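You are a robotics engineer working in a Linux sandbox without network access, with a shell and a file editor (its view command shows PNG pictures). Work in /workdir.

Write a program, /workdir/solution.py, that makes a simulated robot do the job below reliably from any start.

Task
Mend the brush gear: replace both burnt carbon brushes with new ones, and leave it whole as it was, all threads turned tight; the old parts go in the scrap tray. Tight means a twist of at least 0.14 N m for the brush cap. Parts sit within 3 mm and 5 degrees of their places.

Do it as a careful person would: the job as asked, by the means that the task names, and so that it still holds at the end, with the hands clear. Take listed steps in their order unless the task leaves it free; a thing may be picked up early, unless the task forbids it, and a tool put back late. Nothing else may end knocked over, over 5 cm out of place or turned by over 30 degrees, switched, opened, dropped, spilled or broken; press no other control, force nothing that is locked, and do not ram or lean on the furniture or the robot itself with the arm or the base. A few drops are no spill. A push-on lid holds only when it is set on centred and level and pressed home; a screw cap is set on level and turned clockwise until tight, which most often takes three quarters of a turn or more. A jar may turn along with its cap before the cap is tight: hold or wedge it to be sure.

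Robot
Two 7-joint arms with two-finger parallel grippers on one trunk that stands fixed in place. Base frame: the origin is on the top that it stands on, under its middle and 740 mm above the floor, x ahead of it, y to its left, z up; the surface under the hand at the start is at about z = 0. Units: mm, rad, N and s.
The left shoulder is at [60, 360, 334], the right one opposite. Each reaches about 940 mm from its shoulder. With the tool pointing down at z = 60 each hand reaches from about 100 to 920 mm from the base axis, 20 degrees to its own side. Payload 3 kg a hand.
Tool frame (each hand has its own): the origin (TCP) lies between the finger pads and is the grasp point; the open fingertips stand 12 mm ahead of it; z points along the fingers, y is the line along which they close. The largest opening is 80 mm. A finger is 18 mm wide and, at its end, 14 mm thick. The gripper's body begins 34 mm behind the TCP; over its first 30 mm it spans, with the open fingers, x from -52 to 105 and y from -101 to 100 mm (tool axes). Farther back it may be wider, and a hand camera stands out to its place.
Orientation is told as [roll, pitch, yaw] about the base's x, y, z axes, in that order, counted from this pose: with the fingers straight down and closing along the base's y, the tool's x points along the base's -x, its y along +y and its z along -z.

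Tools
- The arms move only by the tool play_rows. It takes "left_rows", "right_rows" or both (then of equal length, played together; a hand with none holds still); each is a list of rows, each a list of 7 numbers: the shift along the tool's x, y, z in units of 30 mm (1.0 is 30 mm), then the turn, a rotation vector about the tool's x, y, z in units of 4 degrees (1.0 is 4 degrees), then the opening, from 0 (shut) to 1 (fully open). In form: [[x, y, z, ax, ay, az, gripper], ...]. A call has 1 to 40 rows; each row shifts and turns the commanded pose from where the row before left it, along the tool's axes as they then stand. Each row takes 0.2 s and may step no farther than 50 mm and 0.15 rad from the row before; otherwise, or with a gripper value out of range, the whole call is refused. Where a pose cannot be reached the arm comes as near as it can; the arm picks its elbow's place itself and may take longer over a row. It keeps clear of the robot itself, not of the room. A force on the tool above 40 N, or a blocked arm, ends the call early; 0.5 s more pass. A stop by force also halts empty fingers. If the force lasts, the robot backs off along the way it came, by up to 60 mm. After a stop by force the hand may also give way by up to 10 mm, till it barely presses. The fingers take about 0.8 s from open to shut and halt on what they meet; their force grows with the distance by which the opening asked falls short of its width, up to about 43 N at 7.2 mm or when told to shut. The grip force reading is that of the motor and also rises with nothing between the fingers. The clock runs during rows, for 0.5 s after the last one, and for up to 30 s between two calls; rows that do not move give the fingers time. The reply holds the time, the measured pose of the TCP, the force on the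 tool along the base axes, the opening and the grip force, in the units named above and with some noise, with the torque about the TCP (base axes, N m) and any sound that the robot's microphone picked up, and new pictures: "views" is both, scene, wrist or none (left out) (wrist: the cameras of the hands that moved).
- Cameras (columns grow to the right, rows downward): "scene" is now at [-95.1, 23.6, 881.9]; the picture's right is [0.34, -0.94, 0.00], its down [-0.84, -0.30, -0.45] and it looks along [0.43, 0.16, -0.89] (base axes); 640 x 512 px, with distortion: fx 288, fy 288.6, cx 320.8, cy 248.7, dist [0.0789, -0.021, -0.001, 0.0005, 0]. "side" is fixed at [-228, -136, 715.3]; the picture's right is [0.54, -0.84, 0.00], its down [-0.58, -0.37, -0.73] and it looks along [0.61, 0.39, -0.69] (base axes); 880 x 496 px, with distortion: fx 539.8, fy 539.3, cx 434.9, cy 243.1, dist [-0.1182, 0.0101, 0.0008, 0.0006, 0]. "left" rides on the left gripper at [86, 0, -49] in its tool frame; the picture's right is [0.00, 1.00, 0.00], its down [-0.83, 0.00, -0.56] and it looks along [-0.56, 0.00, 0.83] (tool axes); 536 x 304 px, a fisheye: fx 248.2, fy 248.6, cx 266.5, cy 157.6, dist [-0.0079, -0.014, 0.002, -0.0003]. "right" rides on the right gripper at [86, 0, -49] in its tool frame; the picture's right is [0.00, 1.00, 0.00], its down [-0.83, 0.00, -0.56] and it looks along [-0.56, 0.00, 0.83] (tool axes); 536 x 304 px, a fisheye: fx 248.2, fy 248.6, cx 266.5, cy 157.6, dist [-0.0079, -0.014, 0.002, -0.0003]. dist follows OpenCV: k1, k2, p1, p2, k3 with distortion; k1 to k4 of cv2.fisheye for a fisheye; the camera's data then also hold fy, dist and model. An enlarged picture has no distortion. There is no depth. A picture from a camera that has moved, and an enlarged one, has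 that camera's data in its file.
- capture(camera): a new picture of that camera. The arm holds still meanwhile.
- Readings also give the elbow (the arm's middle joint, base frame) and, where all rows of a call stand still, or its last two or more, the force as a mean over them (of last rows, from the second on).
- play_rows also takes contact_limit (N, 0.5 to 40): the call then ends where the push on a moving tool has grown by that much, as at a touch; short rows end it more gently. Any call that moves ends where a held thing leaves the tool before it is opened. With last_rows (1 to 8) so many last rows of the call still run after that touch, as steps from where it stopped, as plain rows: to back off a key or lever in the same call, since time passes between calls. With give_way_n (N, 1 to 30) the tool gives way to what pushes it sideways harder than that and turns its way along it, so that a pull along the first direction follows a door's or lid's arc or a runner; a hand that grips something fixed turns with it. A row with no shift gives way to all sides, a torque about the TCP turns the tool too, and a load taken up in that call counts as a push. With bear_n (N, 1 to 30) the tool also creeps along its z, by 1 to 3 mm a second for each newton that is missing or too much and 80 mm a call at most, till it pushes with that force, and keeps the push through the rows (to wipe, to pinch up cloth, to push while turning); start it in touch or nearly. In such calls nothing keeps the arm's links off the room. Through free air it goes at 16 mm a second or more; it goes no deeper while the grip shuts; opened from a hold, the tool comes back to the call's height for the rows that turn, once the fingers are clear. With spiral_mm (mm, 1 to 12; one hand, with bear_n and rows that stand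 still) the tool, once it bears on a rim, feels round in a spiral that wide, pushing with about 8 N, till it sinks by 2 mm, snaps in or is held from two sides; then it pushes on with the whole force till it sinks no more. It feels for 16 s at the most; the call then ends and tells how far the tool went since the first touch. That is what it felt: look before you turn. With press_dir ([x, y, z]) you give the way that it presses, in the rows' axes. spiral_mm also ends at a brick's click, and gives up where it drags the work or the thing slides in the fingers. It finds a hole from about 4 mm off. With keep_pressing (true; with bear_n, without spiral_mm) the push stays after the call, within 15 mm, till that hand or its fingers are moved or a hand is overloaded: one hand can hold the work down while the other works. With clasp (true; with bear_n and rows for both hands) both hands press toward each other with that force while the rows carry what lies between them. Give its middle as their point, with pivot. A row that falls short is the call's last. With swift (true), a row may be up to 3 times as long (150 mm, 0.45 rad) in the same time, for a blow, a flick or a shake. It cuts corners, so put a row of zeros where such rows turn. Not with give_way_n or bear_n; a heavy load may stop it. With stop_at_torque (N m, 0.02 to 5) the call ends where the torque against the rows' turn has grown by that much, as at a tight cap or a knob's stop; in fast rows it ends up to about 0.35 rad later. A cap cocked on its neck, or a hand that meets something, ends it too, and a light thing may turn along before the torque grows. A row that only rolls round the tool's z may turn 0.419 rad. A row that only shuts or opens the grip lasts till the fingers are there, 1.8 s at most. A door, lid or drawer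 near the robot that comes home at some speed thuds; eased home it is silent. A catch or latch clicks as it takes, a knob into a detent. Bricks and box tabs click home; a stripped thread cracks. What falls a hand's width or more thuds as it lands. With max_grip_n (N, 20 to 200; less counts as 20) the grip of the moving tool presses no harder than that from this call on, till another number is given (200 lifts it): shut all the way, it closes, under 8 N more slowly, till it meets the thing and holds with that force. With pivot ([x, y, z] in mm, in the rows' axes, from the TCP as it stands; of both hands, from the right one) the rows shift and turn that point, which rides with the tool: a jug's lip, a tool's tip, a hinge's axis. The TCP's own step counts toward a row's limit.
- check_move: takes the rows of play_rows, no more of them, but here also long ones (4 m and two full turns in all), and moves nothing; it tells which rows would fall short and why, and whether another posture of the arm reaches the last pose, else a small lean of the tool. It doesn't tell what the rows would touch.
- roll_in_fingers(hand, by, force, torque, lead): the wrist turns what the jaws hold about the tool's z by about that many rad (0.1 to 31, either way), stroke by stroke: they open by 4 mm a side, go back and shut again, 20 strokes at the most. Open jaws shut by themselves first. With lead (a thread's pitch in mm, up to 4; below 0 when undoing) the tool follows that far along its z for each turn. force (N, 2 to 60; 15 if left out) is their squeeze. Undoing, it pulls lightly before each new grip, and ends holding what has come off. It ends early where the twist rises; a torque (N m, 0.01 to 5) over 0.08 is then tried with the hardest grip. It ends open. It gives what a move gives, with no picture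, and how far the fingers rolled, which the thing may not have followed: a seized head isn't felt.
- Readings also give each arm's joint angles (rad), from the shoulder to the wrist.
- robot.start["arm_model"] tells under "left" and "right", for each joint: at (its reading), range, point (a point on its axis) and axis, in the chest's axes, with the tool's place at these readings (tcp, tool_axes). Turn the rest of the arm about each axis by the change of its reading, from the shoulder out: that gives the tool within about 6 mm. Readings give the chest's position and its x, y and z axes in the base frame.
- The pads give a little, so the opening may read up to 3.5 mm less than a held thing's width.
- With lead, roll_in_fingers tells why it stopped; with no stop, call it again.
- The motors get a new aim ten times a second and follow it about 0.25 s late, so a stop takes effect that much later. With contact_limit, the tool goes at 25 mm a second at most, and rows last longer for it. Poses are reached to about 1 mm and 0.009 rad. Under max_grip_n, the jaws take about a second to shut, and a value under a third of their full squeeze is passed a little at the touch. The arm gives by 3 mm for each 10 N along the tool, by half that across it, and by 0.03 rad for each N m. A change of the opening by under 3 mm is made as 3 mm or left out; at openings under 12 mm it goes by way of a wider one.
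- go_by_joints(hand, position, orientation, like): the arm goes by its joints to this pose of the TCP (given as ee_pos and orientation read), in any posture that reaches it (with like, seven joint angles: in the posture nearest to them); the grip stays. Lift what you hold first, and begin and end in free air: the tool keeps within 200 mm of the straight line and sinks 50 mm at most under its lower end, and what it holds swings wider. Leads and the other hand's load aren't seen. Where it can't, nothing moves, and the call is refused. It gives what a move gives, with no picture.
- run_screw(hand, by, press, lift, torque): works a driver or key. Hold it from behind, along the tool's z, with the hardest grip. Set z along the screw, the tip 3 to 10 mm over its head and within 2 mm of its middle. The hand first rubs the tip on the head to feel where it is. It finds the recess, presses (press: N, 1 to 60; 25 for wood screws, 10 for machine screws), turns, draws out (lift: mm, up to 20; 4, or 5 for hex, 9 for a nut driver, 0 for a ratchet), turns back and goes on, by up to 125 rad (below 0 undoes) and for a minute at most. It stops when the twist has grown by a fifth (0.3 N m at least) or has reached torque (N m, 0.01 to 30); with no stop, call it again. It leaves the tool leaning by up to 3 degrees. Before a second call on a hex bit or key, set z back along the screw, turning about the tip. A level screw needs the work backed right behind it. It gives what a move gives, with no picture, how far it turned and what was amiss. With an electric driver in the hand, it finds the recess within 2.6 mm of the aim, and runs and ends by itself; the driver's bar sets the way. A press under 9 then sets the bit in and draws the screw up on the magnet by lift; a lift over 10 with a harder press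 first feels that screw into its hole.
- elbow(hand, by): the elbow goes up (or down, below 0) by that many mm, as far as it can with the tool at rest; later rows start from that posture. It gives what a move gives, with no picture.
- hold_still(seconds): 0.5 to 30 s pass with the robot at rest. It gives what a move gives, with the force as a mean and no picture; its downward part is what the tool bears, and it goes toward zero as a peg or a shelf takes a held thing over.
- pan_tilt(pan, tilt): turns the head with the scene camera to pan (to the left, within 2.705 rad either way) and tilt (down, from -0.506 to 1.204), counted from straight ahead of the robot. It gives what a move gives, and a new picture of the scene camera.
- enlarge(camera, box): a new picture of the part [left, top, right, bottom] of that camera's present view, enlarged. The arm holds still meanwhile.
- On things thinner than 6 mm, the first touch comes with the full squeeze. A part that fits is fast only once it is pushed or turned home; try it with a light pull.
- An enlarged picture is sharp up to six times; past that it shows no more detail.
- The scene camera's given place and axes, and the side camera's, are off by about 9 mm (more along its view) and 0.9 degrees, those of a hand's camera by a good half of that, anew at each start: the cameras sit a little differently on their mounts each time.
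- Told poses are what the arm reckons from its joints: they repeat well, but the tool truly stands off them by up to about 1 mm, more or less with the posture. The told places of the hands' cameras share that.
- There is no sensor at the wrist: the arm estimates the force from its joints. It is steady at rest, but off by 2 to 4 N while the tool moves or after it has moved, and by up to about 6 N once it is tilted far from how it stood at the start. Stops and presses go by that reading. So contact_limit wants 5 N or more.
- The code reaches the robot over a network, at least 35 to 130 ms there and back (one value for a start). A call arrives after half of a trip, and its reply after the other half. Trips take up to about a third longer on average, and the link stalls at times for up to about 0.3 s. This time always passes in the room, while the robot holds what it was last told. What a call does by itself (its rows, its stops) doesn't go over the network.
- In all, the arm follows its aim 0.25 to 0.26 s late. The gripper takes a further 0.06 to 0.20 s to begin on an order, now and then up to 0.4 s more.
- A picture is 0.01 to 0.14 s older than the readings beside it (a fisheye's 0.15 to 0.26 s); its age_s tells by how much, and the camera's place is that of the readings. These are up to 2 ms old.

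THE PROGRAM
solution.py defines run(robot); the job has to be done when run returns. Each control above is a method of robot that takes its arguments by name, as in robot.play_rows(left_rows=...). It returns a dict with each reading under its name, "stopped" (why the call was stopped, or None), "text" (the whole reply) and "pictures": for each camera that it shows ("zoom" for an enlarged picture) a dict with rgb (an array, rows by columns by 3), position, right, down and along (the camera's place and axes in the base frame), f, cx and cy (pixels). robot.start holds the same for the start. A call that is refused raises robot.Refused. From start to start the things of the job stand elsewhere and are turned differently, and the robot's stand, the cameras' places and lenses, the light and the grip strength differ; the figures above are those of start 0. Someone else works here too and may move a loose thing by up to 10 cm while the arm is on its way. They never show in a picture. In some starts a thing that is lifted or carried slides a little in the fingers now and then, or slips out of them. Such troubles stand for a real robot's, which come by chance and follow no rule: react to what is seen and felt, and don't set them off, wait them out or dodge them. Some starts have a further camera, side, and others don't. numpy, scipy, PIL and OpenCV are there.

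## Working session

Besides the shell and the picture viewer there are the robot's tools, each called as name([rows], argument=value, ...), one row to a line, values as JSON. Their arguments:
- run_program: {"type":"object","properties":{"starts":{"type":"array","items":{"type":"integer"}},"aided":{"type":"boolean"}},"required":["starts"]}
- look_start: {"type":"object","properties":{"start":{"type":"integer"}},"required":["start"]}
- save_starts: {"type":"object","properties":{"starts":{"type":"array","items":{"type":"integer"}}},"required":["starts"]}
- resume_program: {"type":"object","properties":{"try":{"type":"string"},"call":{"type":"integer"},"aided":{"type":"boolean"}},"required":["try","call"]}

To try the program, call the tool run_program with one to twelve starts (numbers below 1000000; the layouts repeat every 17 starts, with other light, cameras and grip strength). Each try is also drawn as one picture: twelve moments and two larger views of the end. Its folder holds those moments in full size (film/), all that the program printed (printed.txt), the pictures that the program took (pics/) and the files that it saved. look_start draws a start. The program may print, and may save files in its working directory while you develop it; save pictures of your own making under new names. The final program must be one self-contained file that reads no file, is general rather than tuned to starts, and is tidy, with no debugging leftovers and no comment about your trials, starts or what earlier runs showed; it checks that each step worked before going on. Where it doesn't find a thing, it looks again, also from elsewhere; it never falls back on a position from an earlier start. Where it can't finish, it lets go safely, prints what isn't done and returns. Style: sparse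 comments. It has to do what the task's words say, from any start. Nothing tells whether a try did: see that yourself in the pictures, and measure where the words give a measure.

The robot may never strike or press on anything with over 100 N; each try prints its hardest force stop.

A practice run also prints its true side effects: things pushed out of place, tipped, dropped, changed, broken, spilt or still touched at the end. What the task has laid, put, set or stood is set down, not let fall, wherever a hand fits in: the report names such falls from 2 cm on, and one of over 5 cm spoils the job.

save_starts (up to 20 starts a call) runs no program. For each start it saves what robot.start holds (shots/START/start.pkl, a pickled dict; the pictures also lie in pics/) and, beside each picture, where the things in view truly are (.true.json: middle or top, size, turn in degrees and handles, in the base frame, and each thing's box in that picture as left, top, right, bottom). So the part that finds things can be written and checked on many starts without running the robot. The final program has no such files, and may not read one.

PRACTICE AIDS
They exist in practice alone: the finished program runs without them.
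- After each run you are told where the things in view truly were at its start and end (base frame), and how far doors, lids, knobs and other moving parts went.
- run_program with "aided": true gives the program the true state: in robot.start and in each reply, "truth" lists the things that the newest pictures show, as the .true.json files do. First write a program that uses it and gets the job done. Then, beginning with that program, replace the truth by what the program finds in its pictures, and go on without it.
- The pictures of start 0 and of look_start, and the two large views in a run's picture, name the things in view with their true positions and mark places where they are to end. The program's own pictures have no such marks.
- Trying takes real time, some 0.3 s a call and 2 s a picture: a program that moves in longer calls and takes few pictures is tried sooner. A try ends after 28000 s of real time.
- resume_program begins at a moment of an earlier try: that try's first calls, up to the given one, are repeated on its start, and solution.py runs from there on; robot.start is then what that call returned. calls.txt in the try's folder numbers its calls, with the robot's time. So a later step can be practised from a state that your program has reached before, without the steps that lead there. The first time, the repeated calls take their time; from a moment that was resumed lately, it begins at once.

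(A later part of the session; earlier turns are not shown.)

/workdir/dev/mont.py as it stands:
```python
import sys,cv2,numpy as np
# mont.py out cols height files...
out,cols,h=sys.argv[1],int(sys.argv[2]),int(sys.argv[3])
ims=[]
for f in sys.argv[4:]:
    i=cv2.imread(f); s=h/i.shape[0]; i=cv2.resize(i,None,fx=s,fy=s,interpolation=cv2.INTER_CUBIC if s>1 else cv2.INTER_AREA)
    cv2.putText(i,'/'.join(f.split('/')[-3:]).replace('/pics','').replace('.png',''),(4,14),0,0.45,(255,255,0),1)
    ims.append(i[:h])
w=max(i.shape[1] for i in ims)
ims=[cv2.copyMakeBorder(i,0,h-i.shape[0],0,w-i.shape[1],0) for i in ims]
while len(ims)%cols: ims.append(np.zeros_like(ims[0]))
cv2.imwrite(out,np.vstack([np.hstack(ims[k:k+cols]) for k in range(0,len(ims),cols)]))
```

run_program(starts=[17,18,19,20,21,24,25,28,29,31,32,33], aided=true)

```text
start 17: the program ran to its end; ended at 25 s after 12 calls; force stops 0; side effects: none; picture: runs/012_start17/film.png
truly, at the start (base frame, mm): new carbon brush middle [179.0, 134.0, 23.0], turned -106.0 degrees; new carbon brush middle [239.0, 246.0, 23.0], turned 113.0 degrees; brush guard middle [290.0, 64.0, 104.0], turned -135.0 degrees; scrap top [456.0, 192.0, 4.0], turned 151.0 degrees; leaflet middle [568.0, -24.0, 133.0], turned -127.0 degrees; yellow coil middle [523.0, 460.0, 12.0], turned -116.0 degrees; blue coil middle [590.0, 534.0, 12.0], turned -150.0 degrees; blue coil middle [590.0, 392.0, 12.0], turned -139.0 degrees; red coil middle [654.0, 463.0, 12.0], turned -155.0 degrees; scrap tray middle [456.0, 192.0, 15.0], turned 151.0 degrees; hand nut middle [633.0, 315.0, 8.0], turned -135.0 degrees; connection board middle [721.0, 368.0, 9.0], turned -135.0 degrees
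truly, at the end (base frame, mm): new carbon brush middle [179.0, 134.0, 23.0], turned -106.0 degrees; new carbon brush middle [239.0, 246.0, 23.0], turned 113.0 degrees; brush guard middle [290.0, 64.0, 104.0], turned -135.0 degrees; scrap top [456.0, 192.0, 4.0], turned 151.0 degrees; scrap tray middle [456.0, 192.0, 15.0], turned 151.0 degrees; leaflet middle [568.0, -24.0, 133.0], turned -127.0 degrees; yellow coil middle [523.0, 460.0, 12.0], turned -116.0 degrees; blue coil middle [590.0, 392.0, 12.0], turned -139.0 degrees; hand nut middle [633.0, 315.0, 8.0], turned -135.0 degrees
0 0 330 -70 0 [-0.1 -0.3  0.4] [ 0.74 -0.21  0.36  2.3   0.09  1.04  1.49]
30 -20 215 -70 0 [-0.7 -0.3  0.1] [ 0.7   0.03  0.36  2.36 -0.01  0.75  1.51]
20 0 215 0 0 [-0.1  0.3  0.4] [ 0.7   0.02  0.41  2.38 -0.01  0.74  0.33]
-30 20 215 90 0 [ 0.5  0.1 -0.1] [ 0.76 -0.09  0.42  2.51  0.06  0.72 -1.22]
-10 0 215 180 0 [-0.2 -0.2  0.2] [ 0.8  -0.06  0.33  2.47  0.03  0.73 -2.82]
0 150 340 170 0 [ 29.6 -35.  -37.9] [ 0.88 -0.06  0.44  2.21  0.02  0.98 -2.51]
0 150 340 90 0 [ 30.5 -34.7 -37.7] [ 0.83 -0.05  0.48  2.2   0.03  0.99 -1.12]
150 150 340 60 0 [ 24.4 -29.6 -37.9] [ 0.92  0.37  0.34  1.66 -0.14  1.13 -0.59]
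150 100 340 -20 0 [ 26.6 -26.9 -37.8] [ 0.99  0.31  0.16  1.74 -0.06  1.1   0.69]

start 18: the program ran to its end; ended at 20 s after 12 calls; force stops 0; side effects: none; picture: runs/012_start18/film.png
truly, at the start (base frame, mm): new carbon brush middle [231.0, 426.0, 23.0], turned 59.0 degrees; new carbon brush middle [340.0, 293.0, 23.0], turned 44.0 degrees; brush guard middle [325.0, 99.0, 104.0], turned -135.0 degrees; scrap top [487.0, 224.0, 4.0], turned -30.0 degrees; leaflet middle [639.0, 59.0, 133.0], turned -130.0 degrees; yellow coil middle [559.0, 495.0, 12.0], turned -116.0 degrees
truly, at the end (base frame, mm): new carbon brush middle [231.0, 426.0, 23.0], turned 59.0 degrees; new carbon brush middle [340.0, 293.0, 23.0], turned 44.0 degrees; brush guard middle [325.0, 99.0, 104.0], turned -135.0 degrees; scrap top [487.0, 224.0, 4.0], turned -30.0 degrees; scrap tray middle [487.0, 224.0, 15.0], turned -30.0 degrees
0 0 330 -70 0 [-1.  -0.3 -0.5] [ 0.74 -0.14  0.34  2.23  0.06  1.04  1.49]
30 -20 215 -70 0 [-0.5 -0.2 -0.7] [ 0.7   0.09  0.33  2.29 -0.04  0.76  1.5 ]
20 0 215 0 0 [-0.5 -0.5 -0.2] [ 0.66  0.09  0.42  2.3  -0.04  0.76  0.32]
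-30 20 215 90 0 [-0.5 -0.1  0.2] [ 0.66 -0.04  0.49  2.44  0.02  0.74 -1.23]
-10 0 215 180 0 [ 0.4 -0.3 -0.2] [ 0.64  0.    0.45  2.4  -0.    0.74 -2.83]
0 150 340 170 0 [ 27.9 -32.3 -36.2] [ 0.74  0.01  0.55  2.13 -0.01  1.   -2.52]
0 150 340 90 0 [ 28.2 -32.4 -36.2] [ 0.74  0.01  0.55  2.13 -0.01  1.   -2.34]
150 150 340 60 0 [ -77.9 -138.4  -36.2] [ 0.74  0.01  0.55  2.13 -0.01  1.   -2.34]
150 100 340 -20 0 [-113.3 -103.1  -36.2] [ 0.74  0.01  0.55  2.13 -0.01  1.   -2.34]

start 19: the program ran to its end; ended at 25 s after 12 calls; force stops 0; side effects: none; picture: runs/012_start19/film.png
truly, at the start (base frame, mm): new carbon brush middle [259.0, 173.0, 23.0], turned 34.0 degrees; new carbon brush middle [384.0, 428.0, 23.0], turned -92.0 degrees; brush guard middle [325.0, 99.0, 104.0], turned -135.0 degrees; scrap top [512.0, 263.0, 4.0], turned 54.0 degrees; leaflet middle [550.0, -36.0, 133.0], turned -120.0 degrees; yellow coil middle [559.0, 495.0, 12.0], turned -116.0 degrees; blue coil middle [626.0, 569.0, 12.0], turned -150.0 degrees; blue coil middle [626.0, 428.0, 12.0], turned -139.0 degrees; scrap tray middle [512.0, 263.0, 15.0], turned 54.0 degrees; red coil middle [689.0, 499.0, 12.0], turned -155.0 degrees; hand nut middle [668.0, 350.0, 8.0], turned -135.0 degrees
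truly, at the end (base frame, mm): new carbon brush middle [259.0, 173.0, 23.0], turned 34.0 degrees; new carbon brush middle [384.0, 428.0, 23.0], turned -92.0 degrees; brush guard middle [325.0, 99.0, 104.0], turned -135.0 degrees; scrap top [512.0, 263.0, 4.0], turned 54.0 degrees; scrap tray middle [512.0, 263.0, 15.0], turned 54.0 degrees; yellow coil middle [559.0, 495.0, 12.0], turned -116.0 degrees; leaflet middle [550.0, -36.0, 133.0], turned -120.0 degrees; blue coil middle [626.0, 428.0, 12.0], turned -139.0 degrees; hand nut middle [668.0, 350.0, 8.0], turned -135.0 degrees
0 0 330 -70 0 [-0.7  0.1 -0.5] [ 0.8   0.01  0.26  2.07 -0.    1.07  1.5 ]
30 -20 215 -70 0 [-0.4  0.3  0.1] [ 0.78  0.22  0.24  2.1  -0.07  0.82  1.5 ]
20 0 215 0 0 [-0.5 -0.4 -0.3] [ 0.67  0.22  0.39  2.12 -0.11  0.81  0.35]
-30 20 215 90 0 [-0.4 -0.6  0.4] [ 0.54  0.11  0.57  2.28 -0.09  0.77 -1.18]
-10 0 215 180 0 [-0.3  0.5  0. ] [ 0.39  0.17  0.68  2.22 -0.15  0.79 -2.76]
0 150 340 170 0 [ 29.5 -34.1 -37.5] [ 0.52  0.18  0.75  1.97 -0.14  1.04 -2.47]
0 150 340 90 0 [ 29.5 -33.9 -37.6] [ 0.63  0.17  0.63  1.97 -0.11  1.04 -1.09]
150 150 340 60 0 [ 23.7 -28.6 -37.8] [ 0.85  0.64  0.43  1.28 -0.26  1.28 -0.59]
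150 100 340 -20 0 [ 25.  -26.5 -37. ] [ 0.93  0.55  0.22  1.38 -0.12  1.23  0.66]

start 20: the program ran to its end; ended at 27 s after 12 calls; force stops 0; side effects: none; picture: runs/012_start20/film.png
truly, at the start (base frame, mm): new carbon brush middle [94.0, 56.0, 23.0], turned -133.0 degrees; new carbon brush middle [189.0, 81.0, 23.0], turned 163.0 degrees; brush guard middle [219.0, -7.0, 104.0], turned -135.0 degrees; scrap top [369.0, 123.0, 4.0], turned 135.0 degrees; red coil middle [583.0, 392.0, 12.0], turned -155.0 degrees; blue coil middle [520.0, 322.0, 12.0], turned -139.0 degrees; connection board middle [651.0, 297.0, 9.0], turned -135.0 degrees; hand nut middle [562.0, 244.0, 8.0], turned -135.0 degrees; leaflet middle [510.0, -24.0, 133.0], turned -135.0 degrees; blue coil middle [520.0, 463.0, 12.0], turned -150.0 degrees; yellow coil middle [453.0, 389.0, 12.0], turned -116.0 degrees; leaflet middle [918.0, 312.0, 133.0], turned -135.0 degrees
truly, at the end (base frame, mm): new carbon brush middle [94.0, 56.0, 23.0], turned -133.0 degrees; new carbon brush middle [189.0, 81.0, 23.0], turned 163.0 degrees; brush guard middle [219.0, -7.0, 104.0], turned -135.0 degrees; scrap top [369.0, 123.0, 4.0], turned 135.0 degrees; scrap tray middle [369.0, 123.0, 15.0], turned 135.0 degrees; leaflet middle [510.0, -24.0, 133.0], turned -135.0 degrees; yellow coil middle [453.0, 389.0, 12.0], turned -116.0 degrees; blue coil middle [520.0, 322.0, 12.0], turned -139.0 degrees
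0 0 330 -70 0 [-0.   0.3 -0.3] [ 0.45 -0.62  0.64  2.56  0.39  1.14  1.26]
30 -20 215 -70 0 [ 0.  -0.4 -0.3] [ 0.33 -0.32  0.78  2.66  0.33  0.75  1.27]
20 0 215 0 0 [ 0.1 -0.  -0.4] [ 0.56 -0.29  0.6   2.68  0.24  0.72  0.18]
-30 20 215 90 0 [ 0.3  0.2 -0.3] [ 0.91 -0.38  0.35  2.79  0.2   0.72 -1.27]
-10 0 215 180 0 [-0.   0.5 -0.1] [ 1.12 -0.33  0.04  2.76  0.02  0.71 -2.78]
0 150 340 170 0 [-0.4  0.4 -0.4] [ 1.21 -0.27  0.24  2.34  0.08  1.08 -2.35]
0 150 340 90 0 [-0.2  0.1 -0.3] [ 1.03 -0.29  0.41  2.34  0.12  1.08 -0.99]
150 150 340 60 0 [ 0.4  0.5 -0.8] [ 0.92  0.12  0.4   1.91 -0.06  1.13 -0.49]
150 100 340 -20 0 [ 0.1  0.  -0.5] [ 0.89  0.04  0.33  2.   -0.01  1.1   0.79]

start 21: the program ran to its end; ended at 25 s after 12 calls; force stops 0; side effects: none; picture: runs/012_start21/film.png
truly, at the start (base frame, mm): new carbon brush middle [225.0, 216.0, 23.0], turned -112.0 degrees; new carbon brush middle [255.0, 184.0, 23.0], turned 30.0 degrees; brush guard middle [325.0, 99.0, 104.0], turned -135.0 degrees; scrap top [485.0, 221.0, 4.0], turned 169.0 degrees; leaflet middle [596.0, 25.0, 133.0], turned -140.0 degrees; yellow coil middle [559.0, 495.0, 12.0], turned -116.0 degrees; blue coil middle [626.0, 428.0, 12.0], turned -139.0 degrees; blue coil middle [626.0, 569.0, 12.0], turned -150.0 degrees; red coil middle [689.0, 499.0, 12.0], turned -155.0 degrees; hand nut middle [668.0, 350.0, 8.0], turned -135.0 degrees; scrap tray middle [485.0, 221.0, 15.0], turned 169.0 degrees; connection board middle [757.0, 403.0, 9.0], turned -135.0 degrees
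truly, at the end (base frame, mm): new carbon brush middle [225.0, 216.0, 23.0], turned -112.0 degrees; new carbon brush middle [255.0, 184.0, 23.0], turned 30.0 degrees; brush guard middle [325.0, 99.0, 104.0], turned -135.0 degrees; scrap top [485.0, 221.0, 4.0], turned 169.0 degrees; scrap tray middle [485.0, 221.0, 15.0], turned 169.0 degrees; leaflet middle [596.0, 25.0, 133.0], turned -140.0 degrees; yellow coil middle [559.0, 495.0, 12.0], turned -116.0 degrees; blue coil middle [626.0, 428.0, 12.0], turned -139.0 degrees; hand nut middle [668.0, 350.0, 8.0], turned -135.0 degrees
0 0 330 -70 0 [-0.3 -0.   0.1] [ 0.74 -0.02  0.3   2.1   0.    1.07  1.47]
30 -20 215 -70 0 [-0.3  0.6  0.7] [ 0.72  0.2   0.28  2.14 -0.07  0.81  1.48]
20 0 215 0 0 [-0.  -0.1  0.5] [ 0.62  0.2   0.42  2.16 -0.11  0.81  0.31]
-30 20 215 90 0 [-0.4  0.3 -0.2] [ 0.51  0.08  0.58  2.31 -0.07  0.76 -1.22]
-10 0 215 180 0 [-0.1 -0.   0.4] [ 0.38  0.13  0.66  2.26 -0.12  0.78 -2.8 ]
0 150 340 170 0 [ 17.7 -20.4 -22.1] [ 0.53  0.15  0.74  1.96 -0.12  1.07 -2.46]
0 150 340 90 0 [ 18.2 -20.3 -22.1] [ 0.62  0.14  0.65  1.97 -0.09  1.06 -1.09]
150 150 340 60 0 [ 13.8 -16.6 -22.2] [ 0.82  0.62  0.49  1.28 -0.29  1.31 -0.56]
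150 100 340 -20 0 [ 15.6 -15.7 -22.6] [ 0.88  0.53  0.27  1.38 -0.14  1.25  0.7 ]

start 24: the program ran to its end; ended at 25 s after 12 calls; force stops 0; side effects: none; picture: runs/012_start24/film.png
truly, at the start (base frame, mm): new carbon brush middle [529.0, 237.0, 23.0], turned 172.0 degrees; new carbon brush middle [159.0, 182.0, 23.0], turned -9.0 degrees; brush guard middle [290.0, 64.0, 104.0], turned -135.0 degrees; scrap top [458.0, 144.0, 4.0], turned 134.0 degrees; leaflet middle [590.0, -2.0, 133.0], turned -136.0 degrees; yellow coil middle [523.0, 460.0, 12.0], turned -116.0 degrees; blue coil middle [590.0, 392.0, 12.0], turned -139.0 degrees; hand nut middle [633.0, 315.0, 8.0], turned -135.0 degrees; scrap tray middle [458.0, 144.0, 15.0], turned 134.0 degrees; red coil middle [654.0, 463.0, 12.0], turned -155.0 degrees; blue coil middle [590.0, 534.0, 12.0], turned -150.0 degrees; connection board middle [721.0, 368.0, 9.0], turned -135.0 degrees
truly, at the end (base frame, mm): new carbon brush middle [529.0, 237.0, 23.0], turned 172.0 degrees; new carbon brush middle [159.0, 182.0, 23.0], turned -9.0 degrees; brush guard middle [290.0, 64.0, 104.0], turned -135.0 degrees; scrap top [458.0, 144.0, 4.0], turned 134.0 degrees; scrap tray middle [458.0, 144.0, 15.0], turned 134.0 degrees; leaflet middle [590.0, -2.0, 133.0], turned -136.0 degrees; yellow coil middle [523.0, 460.0, 12.0], turned -116.0 degrees; blue coil middle [590.0, 392.0, 12.0], turned -139.0 degrees; hand nut middle [633.0, 315.0, 8.0], turned -135.0 degrees
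0 0 330 -70 0 [-0.2  0.2 -0.4] [ 0.72 -0.18  0.32  2.27  0.06  1.04  1.44]
30 -20 215 -70 0 [-0.8  0.1  0.3] [ 0.68  0.06  0.32  2.33 -0.03  0.76  1.46]
20 0 215 0 0 [-0.7 -0.4 -0.4] [ 0.66  0.05  0.38  2.34 -0.04  0.76  0.28]
-30 20 215 90 0 [-0.7  0.3 -0.1] [ 0.69 -0.07  0.42  2.48  0.04  0.72 -1.28]
-10 0 215 180 0 [-0.1  0.6 -0.6] [ 0.7  -0.03  0.35  2.44  0.02  0.73 -2.88]
0 150 340 170 0 [ 12.  -13.1 -15.4] [ 0.81 -0.02  0.48  2.11  0.01  1.05 -2.49]
0 150 340 90 0 [ 12.6 -14.  -15.6] [ 0.78 -0.02  0.5   2.11  0.01  1.05 -1.1 ]
150 150 340 60 0 [ 10.5 -11.6 -16.5] [ 0.9   0.42  0.35  1.54 -0.15  1.21 -0.58]
150 100 340 -20 0 [ 10.3 -10.8 -15.5] [ 0.97  0.35  0.17  1.63 -0.06  1.18  0.7 ]

start 25: the program ran to its end; ended at 20 s after 12 calls; force stops 0; side effects: none; picture: runs/012_start25/film.png
truly, at the start (base frame, mm): new carbon brush middle [394.0, 89.0, 31.0], turned 41.0 degrees; new carbon brush middle [156.0, 149.0, 23.0], turned 9.0 degrees; brush guard middle [290.0, 64.0, 104.0], turned -135.0 degrees; scrap top [503.0, 215.0, 4.0], turned -91.0 degrees; leaflet middle [559.0, -50.0, 133.0], turned -136.0 degrees; yellow coil middle [523.0, 460.0, 12.0], turned -116.0 degrees; blue coil middle [590.0, 392.0, 12.0], turned -139.0 degrees; blue coil middle [590.0, 534.0, 12.0], turned -150.0 degrees; red coil middle [654.0, 463.0, 12.0], turned -155.0 degrees; hand nut middle [633.0, 315.0, 8.0], turned -135.0 degrees; scrap tray middle [503.0, 215.0, 15.0], turned -91.0 degrees
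truly, at the end (base frame, mm): new carbon brush middle [394.0, 89.0, 31.0], turned 41.0 degrees; new carbon brush middle [156.0, 149.0, 23.0], turned 9.0 degrees; brush guard middle [290.0, 64.0, 104.0], turned -135.0 degrees; scrap top [503.0, 215.0, 4.0], turned -91.0 degrees; scrap tray middle [503.0, 215.0, 15.0], turned -91.0 degrees
0 0 330 -70 0 [-0.5 -0.4 -0. ] [ 1.23 -0.21 -0.14  2.31 -0.04  1.04  1.55]
30 -20 215 -70 0 [-0.1 -0.1 -0.2] [ 1.18  0.02 -0.15  2.37  0.01  0.74  1.46]
20 0 215 0 0 [-0.4 -0.7  0.1] [ 1.15  0.01 -0.09  2.39  0.01  0.74  0.28]
-30 20 215 90 0 [-0.  -0.2 -0.2] [ 1.33 -0.1  -0.19  2.52 -0.02  0.72 -1.2 ]
-10 0 215 180 0 [ 0.2 -0.2 -0.1] [ 1.33 -0.07 -0.25  2.48 -0.02  0.73 -2.82]
0 150 340 170 0 [ 18.4 -20.8 -23. ] [ 1.41 -0.06 -0.1   2.18 -0.    1.02 -2.48]
0 150 340 90 0 [ 19.2 -21.1 -23.1] [ 1.4  -0.06 -0.09  2.18 -0.    1.02 -2.26]
150 150 340 60 0 [ -87.  -127.   -23.1] [ 1.4  -0.06 -0.09  2.18 -0.    1.02 -2.26]
150 100 340 -20 0 [-122.4  -91.7  -23.1] [ 1.4  -0.06 -0.09  2.18 -0.    1.02 -2.26]

start 28: the program ran to its end; ended at 24 s after 12 calls; force stops 0; side effects: none; picture: runs/012_start28/film.png
truly, at the start (base frame, mm): new carbon brush middle [232.0, 167.0, 23.0], turned 140.0 degrees; new carbon brush middle [460.0, 364.0, 23.0], turned -171.0 degrees; brush guard middle [290.0, 64.0, 104.0], turned -135.0 degrees; scrap top [492.0, 188.0, 4.0], turned -117.0 degrees; leaflet middle [561.0, -50.0, 133.0], turned -142.0 degrees; yellow coil middle [523.0, 460.0, 12.0], turned -116.0 degrees; blue coil middle [590.0, 392.0, 12.0], turned -139.0 degrees; blue coil middle [590.0, 534.0, 12.0], turned -150.0 degrees; red coil middle [654.0, 463.0, 12.0], turned -155.0 degrees; hand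 nut middle [633.0, 315.0, 8.0], turned -135.0 degrees; scrap tray middle [492.0, 188.0, 15.0], turned -117.0 degrees; connection board middle [721.0, 368.0, 9.0], turned -135.0 degrees
truly, at the end (base frame, mm): new carbon brush middle [232.0, 167.0, 23.0], turned 140.0 degrees; new carbon brush middle [460.0, 364.0, 23.0], turned -171.0 degrees; brush guard middle [290.0, 64.0, 104.0], turned -135.0 degrees; scrap top [492.0, 188.0, 4.0], turned -117.0 degrees; scrap tray middle [492.0, 188.0, 15.0], turned -117.0 degrees; leaflet middle [561.0, -50.0, 133.0], turned -142.0 degrees; yellow coil middle [523.0, 460.0, 12.0], turned -116.0 degrees; blue coil middle [590.0, 392.0, 12.0], turned -139.0 degrees; hand nut middle [633.0, 315.0, 8.0], turned -135.0 degrees
0 0 330 -70 0 [ 0.  -0.   0.2] [ 0.73 -0.22  0.35  2.31  0.08  1.04  1.47]
30 -20 215 -70 0 [-0.1 -0.2  0.6] [ 0.69  0.03  0.35  2.37 -0.02  0.75  1.49]
20 0 215 0 0 [0.3 0.2 0.2] [ 0.69  0.02  0.39  2.38 -0.01  0.74  0.3 ]
-30 20 215 90 0 [ 0.2  0.4 -0. ] [ 0.76 -0.1   0.4   2.52  0.06  0.72 -1.25]
-10 0 215 180 0 [ 0.1 -0.2 -0.3] [ 0.79 -0.06  0.3   2.48  0.03  0.73 -2.85]
0 150 340 170 0 [ 21.1 -24.7 -27.1] [ 0.88 -0.06  0.43  2.18  0.02  1.01 -2.5 ]
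0 150 340 90 0 [ 21.8 -25.  -27. ] [ 0.83 -0.06  0.47  2.18  0.03  1.01 -1.11]
150 150 340 60 0 [ 17.5 -20.5 -28.1] [ 0.92  0.37  0.33  1.64 -0.13  1.15 -0.58]
150 100 340 -20 0 [ 18.6 -19.  -26.8] [ 0.98  0.3   0.16  1.72 -0.05  1.12  0.69]

start 29: the program ran to its end; ended at 19 s after 12 calls; force stops 0; side effects: none; picture: runs/012_start29/film.png
truly, at the start (base frame, mm): new carbon brush middle [296.0, 248.0, 23.0], turned 165.0 degrees; new carbon brush middle [406.0, 158.0, 6.0], turned 85.0 degrees; brush guard middle [290.0, 64.0, 104.0], turned -135.0 degrees; scrap top [484.0, 214.0, 4.0], turned -146.0 degrees; blue coil middle [590.0, 392.0, 12.0], turned -139.0 degrees; yellow coil middle [523.0, 460.0, 12.0], turned -116.0 degrees; leaflet middle [561.0, -9.0, 133.0], turned -127.0 degrees; red coil middle [654.0, 463.0, 12.0], turned -155.0 degrees; hand nut middle [633.0, 315.0, 8.0], turned -135.0 degrees; blue coil middle [590.0, 534.0, 12.0], turned -150.0 degrees; connection board middle [721.0, 368.0, 9.0], turned -135.0 degrees; scrap tray middle [484.0, 214.0, 15.0], turned -146.0 degrees
truly, at the end (base frame, mm): new carbon brush middle [296.0, 248.0, 23.0], turned 165.0 degrees; new carbon brush middle [406.0, 158.0, 6.0], turned 85.0 degrees; brush guard middle [290.0, 64.0, 104.0], turned -135.0 degrees; scrap top [484.0, 214.0, 4.0], turned -146.0 degrees; scrap tray middle [484.0, 214.0, 15.0], turned -146.0 degrees; leaflet middle [561.0, -9.0, 133.0], turned -127.0 degrees
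0 0 330 -70 0 [ 0.  -0.1 -0.6] [ 0.62 -0.2   0.46  2.28  0.1   1.04  1.46]
30 -20 215 -70 0 [-0.6  0.2  0.4] [ 0.58  0.05  0.46  2.34 -0.04  0.76  1.51]
20 0 215 0 0 [-0.5 -0.2  0.1] [ 0.57  0.04  0.52  2.36 -0.03  0.74  0.32]
-30 20 215 90 0 [-0.2 -0.1 -0.2] [ 0.63 -0.09  0.54  2.49  0.06  0.72 -1.24]
-10 0 215 180 0 [-0.  -0.3 -0.4] [ 0.66 -0.04  0.44  2.45  0.03  0.73 -2.84]
0 150 340 170 0 [ 26.7 -29.5 -33.3] [ 0.75 -0.04  0.55  2.17  0.02  1.   -2.52]
0 150 340 90 0 [ 27.  -29.6 -33.5] [ 0.74 -0.04  0.55  2.17  0.02  1.   -2.47]
150 150 340 60 0 [ -79.1 -135.6  -33.5] [ 0.74 -0.04  0.55  2.17  0.02  1.   -2.47]
150 100 340 -20 0 [-114.5 -100.3  -33.5] [ 0.74 -0.04  0.55  2.17  0.02  1.   -2.47]

start 31: the program ran to its end; ended at 25 s after 12 calls; force stops 0; side effects: none; picture: runs/012_start31/film.png
truly, at the start (base frame, mm): new carbon brush middle [399.0, 200.0, 6.0], turned -172.0 degrees; new carbon brush middle [164.0, 131.0, 23.0], turned 95.0 degrees; brush guard middle [290.0, 64.0, 104.0], turned -135.0 degrees; scrap top [495.0, 240.0, 4.0], turned -128.0 degrees; leaflet middle [612.0, 7.0, 133.0], turned -143.0 degrees; yellow coil middle [523.0, 460.0, 12.0], turned -116.0 degrees; blue coil middle [590.0, 392.0, 12.0], turned -139.0 degrees; blue coil middle [590.0, 534.0, 12.0], turned -150.0 degrees; red coil middle [654.0, 463.0, 12.0], turned -155.0 degrees; hand nut middle [633.0, 315.0, 8.0], turned -135.0 degrees; scrap tray middle [495.0, 240.0, 15.0], turned -128.0 degrees; connection board middle [721.0, 368.0, 9.0], turned -135.0 degrees
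truly, at the end (base frame, mm): new carbon brush middle [399.0, 200.0, 6.0], turned -172.0 degrees; new carbon brush middle [164.0, 131.0, 23.0], turned 95.0 degrees; brush guard middle [290.0, 64.0, 104.0], turned -135.0 degrees; scrap top [495.0, 240.0, 4.0], turned -128.0 degrees; scrap tray middle [495.0, 240.0, 15.0], turned -128.0 degrees; leaflet middle [612.0, 7.0, 133.0], turned -143.0 degrees; yellow coil middle [523.0, 460.0, 12.0], turned -116.0 degrees; blue coil middle [590.0, 392.0, 12.0], turned -139.0 degrees; hand nut middle [633.0, 315.0, 8.0], turned -135.0 degrees
0 0 330 -70 0 [-0.3  0.   0.4] [ 0.64 -0.25  0.45  2.32  0.12  1.05  1.46]
30 -20 215 -70 0 [-0.4 -0.8  0.4] [ 0.6   0.01  0.46  2.39 -0.01  0.74  1.5 ]
20 0 215 0 0 [-0.1 -0.8  0.5] [0.61 0.   0.49 2.4  0.   0.74 0.31]
-30 20 215 90 0 [0.2 0.1 0.8] [ 0.71 -0.12  0.47  2.53  0.09  0.72 -1.24]
-10 0 215 180 0 [0.3 0.3 0.1] [ 0.77 -0.08  0.35  2.49  0.04  0.72 -2.84]
0 150 340 170 0 [ 27.3 -31.3 -33.6] [ 0.85 -0.08  0.46  2.22  0.04  0.99 -2.51]
0 150 340 90 0 [ 27.6 -31.6 -34. ] [ 0.79 -0.08  0.52  2.22  0.05  0.99 -1.13]
150 150 340 60 0 [ 22.5 -26.3 -34.4] [ 0.82  0.37  0.45  1.68 -0.17  1.14 -0.56]
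150 100 340 -20 0 [ 23.2 -24.1 -34. ] [ 0.89  0.3   0.27  1.75 -0.09  1.1   0.71]

start 32: the program ran to its end; ended at 25 s after 12 calls; force stops 0; side effects: none; picture: runs/012_start32/film.png
truly, at the start (base frame, mm): new carbon brush middle [382.0, -24.0, 23.0], turned -84.0 degrees; new carbon brush middle [241.0, 256.0, 23.0], turned 0.0 degrees; brush guard middle [290.0, 64.0, 104.0], turned -135.0 degrees; scrap top [490.0, 194.0, 4.0], turned -147.0 degrees; leaflet middle [556.0, -63.0, 133.0], turned -142.0 degrees; blue coil middle [590.0, 392.0, 12.0], turned -139.0 degrees; yellow coil middle [523.0, 460.0, 12.0], turned -116.0 degrees; hand nut middle [633.0, 315.0, 8.0], turned -135.0 degrees; red coil middle [654.0, 463.0, 12.0], turned -155.0 degrees; blue coil middle [590.0, 534.0, 12.0], turned -150.0 degrees; scrap tray middle [490.0, 194.0, 15.0], turned -147.0 degrees; connection board middle [721.0, 368.0, 9.0], turned -135.0 degrees
truly, at the end (base frame, mm): new carbon brush middle [382.0, -24.0, 23.0], turned -84.0 degrees; new carbon brush middle [241.0, 256.0, 23.0], turned 0.0 degrees; brush guard middle [290.0, 64.0, 104.0], turned -135.0 degrees; scrap top [490.0, 194.0, 4.0], turned -147.0 degrees; scrap tray middle [490.0, 194.0, 15.0], turned -147.0 degrees; leaflet middle [556.0, -63.0, 133.0], turned -142.0 degrees; yellow coil middle [523.0, 460.0, 12.0], turned -116.0 degrees; blue coil middle [590.0, 392.0, 12.0], turned -139.0 degrees; hand nut middle [633.0, 315.0, 8.0], turned -135.0 degrees
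0 0 330 -70 0 [-0.6 -0.2 -0.8] [ 0.63 -0.23  0.45  2.31  0.12  1.04  1.44]
30 -20 215 -70 0 [-0.5 -0.5 -0.3] [ 0.58  0.02  0.46  2.38 -0.02  0.74  1.49]
20 0 215 0 0 [-0.6  0.1 -0.6] [ 0.59  0.01  0.5   2.39 -0.01  0.74  0.31]
-30 20 215 90 0 [-0.4  0.3 -0.2] [ 0.68 -0.11  0.49  2.52  0.08  0.72 -1.25]
-10 0 215 180 0 [ 0.2 -0.  -0.4] [ 0.73 -0.07  0.38  2.48  0.04  0.73 -2.85]
0 150 340 170 0 [ 23.2 -27.  -30.5] [ 0.81 -0.06  0.49  2.2   0.03  1.   -2.51]
0 150 340 90 0 [ 24.2 -27.6 -30.9] [ 0.76 -0.06  0.54  2.2   0.04  1.   -1.12]
150 150 340 60 0 [ 19.8 -23.7 -31.2] [ 0.8   0.38  0.46  1.65 -0.18  1.15 -0.56]
150 100 340 -20 0 [ 20.4 -21.6 -30.9] [ 0.88  0.3   0.28  1.73 -0.09  1.12  0.71]

start 33: the program ran to its end; ended at 26 s after 12 calls; force stops 0; side effects: none; picture: runs/012_start33/film.png
truly, at the start (base frame, mm): new carbon brush middle [154.0, 131.0, 23.0], turned -133.0 degrees; new carbon brush middle [326.0, -24.0, 23.0], turned 0.0 degrees; brush guard middle [290.0, 64.0, 104.0], turned -135.0 degrees; scrap top [487.0, 162.0, 4.0], turned -129.0 degrees; leaflet middle [539.0, -44.0, 133.0], turned -135.0 degrees; scrap tray middle [487.0, 162.0, 15.0], turned -129.0 degrees; blue coil middle [590.0, 392.0, 12.0], turned -139.0 degrees; hand nut middle [633.0, 315.0, 8.0], turned -135.0 degrees; yellow coil middle [523.0, 460.0, 12.0], turned -116.0 degrees; red coil middle [654.0, 463.0, 12.0], turned -155.0 degrees; connection board middle [721.0, 368.0, 9.0], turned -135.0 degrees; blue coil middle [590.0, 534.0, 12.0], turned -150.0 degrees
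truly, at the end (base frame, mm): new carbon brush middle [154.0, 131.0, 23.0], turned -133.0 degrees; new carbon brush middle [326.0, -24.0, 23.0], turned 0.0 degrees; brush guard middle [290.0, 64.0, 104.0], turned -135.0 degrees; scrap top [487.0, 162.0, 4.0], turned -129.0 degrees; scrap tray middle [487.0, 162.0, 15.0], turned -129.0 degrees; leaflet middle [539.0, -44.0, 133.0], turned -135.0 degrees; yellow coil middle [523.0, 460.0, 12.0], turned -116.0 degrees; blue coil middle [590.0, 392.0, 12.0], turned -139.0 degrees
0 0 330 -70 0 [-0.4  0.1  0.2] [ 0.59 -0.28  0.46  2.35  0.14  1.05  1.4 ]
30 -20 215 -70 0 [-0.1 -0.2  0.4] [ 0.54 -0.01  0.48  2.41  0.01  0.74  1.45]
20 0 215 0 0 [ 0.1 -0.5  0.3] [ 0.57 -0.02  0.49  2.43  0.02  0.74  0.26]
-30 20 215 90 0 [-0.2 -0.2  0.6] [ 0.7  -0.15  0.44  2.56  0.09  0.72 -1.29]
-10 0 215 180 0 [-0.5  0.2  0.3] [ 0.79 -0.1   0.3   2.52  0.05  0.72 -2.88]
0 150 340 170 0 [ 11.5 -13.7 -14.7] [ 0.88 -0.09  0.44  2.19  0.04  1.04 -2.48]
0 150 340 90 0 [ 12.5 -14.4 -15.5] [ 0.8  -0.1   0.51  2.19  0.06  1.04 -1.09]
150 150 340 60 0 [ 10.  -12.1 -16.3] [ 0.82  0.35  0.44  1.66 -0.16  1.18 -0.55]
150 100 340 -20 0 [ 10.2 -10.8 -15.2] [ 0.89  0.27  0.28  1.74 -0.08  1.14  0.73]
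```

```bash
cd /workdir; for R in $(ls -d runs/012*); do echo $R $(stat -c %y $R/solution.py | cut -c12-19) $(stat -c %y $R/printed.txt| cut -c12-19); done; R=runs/012_start25; python3 dev/mont.py tmp/a.png 3 330 $(ls $R/pics/*.png | tail -9)
```

```text
runs/012_start17 01:43:09 01:44:05
runs/012_start18 01:41:48 01:42:45
runs/012_start19 01:41:48 01:42:55
runs/012_start20 01:43:10 01:44:10
runs/012_start21 01:43:08 01:44:04
runs/012_start24 01:43:09 01:44:06
runs/012_start25 01:41:49 01:42:48
runs/012_start28 01:42:29 01:43:31
runs/012_start29 01:42:27 01:43:22
runs/012_start31 01:41:47 01:42:50
runs/012_start32 01:42:25 01:43:31
runs/012_start33 01:42:29 01:43:34
```

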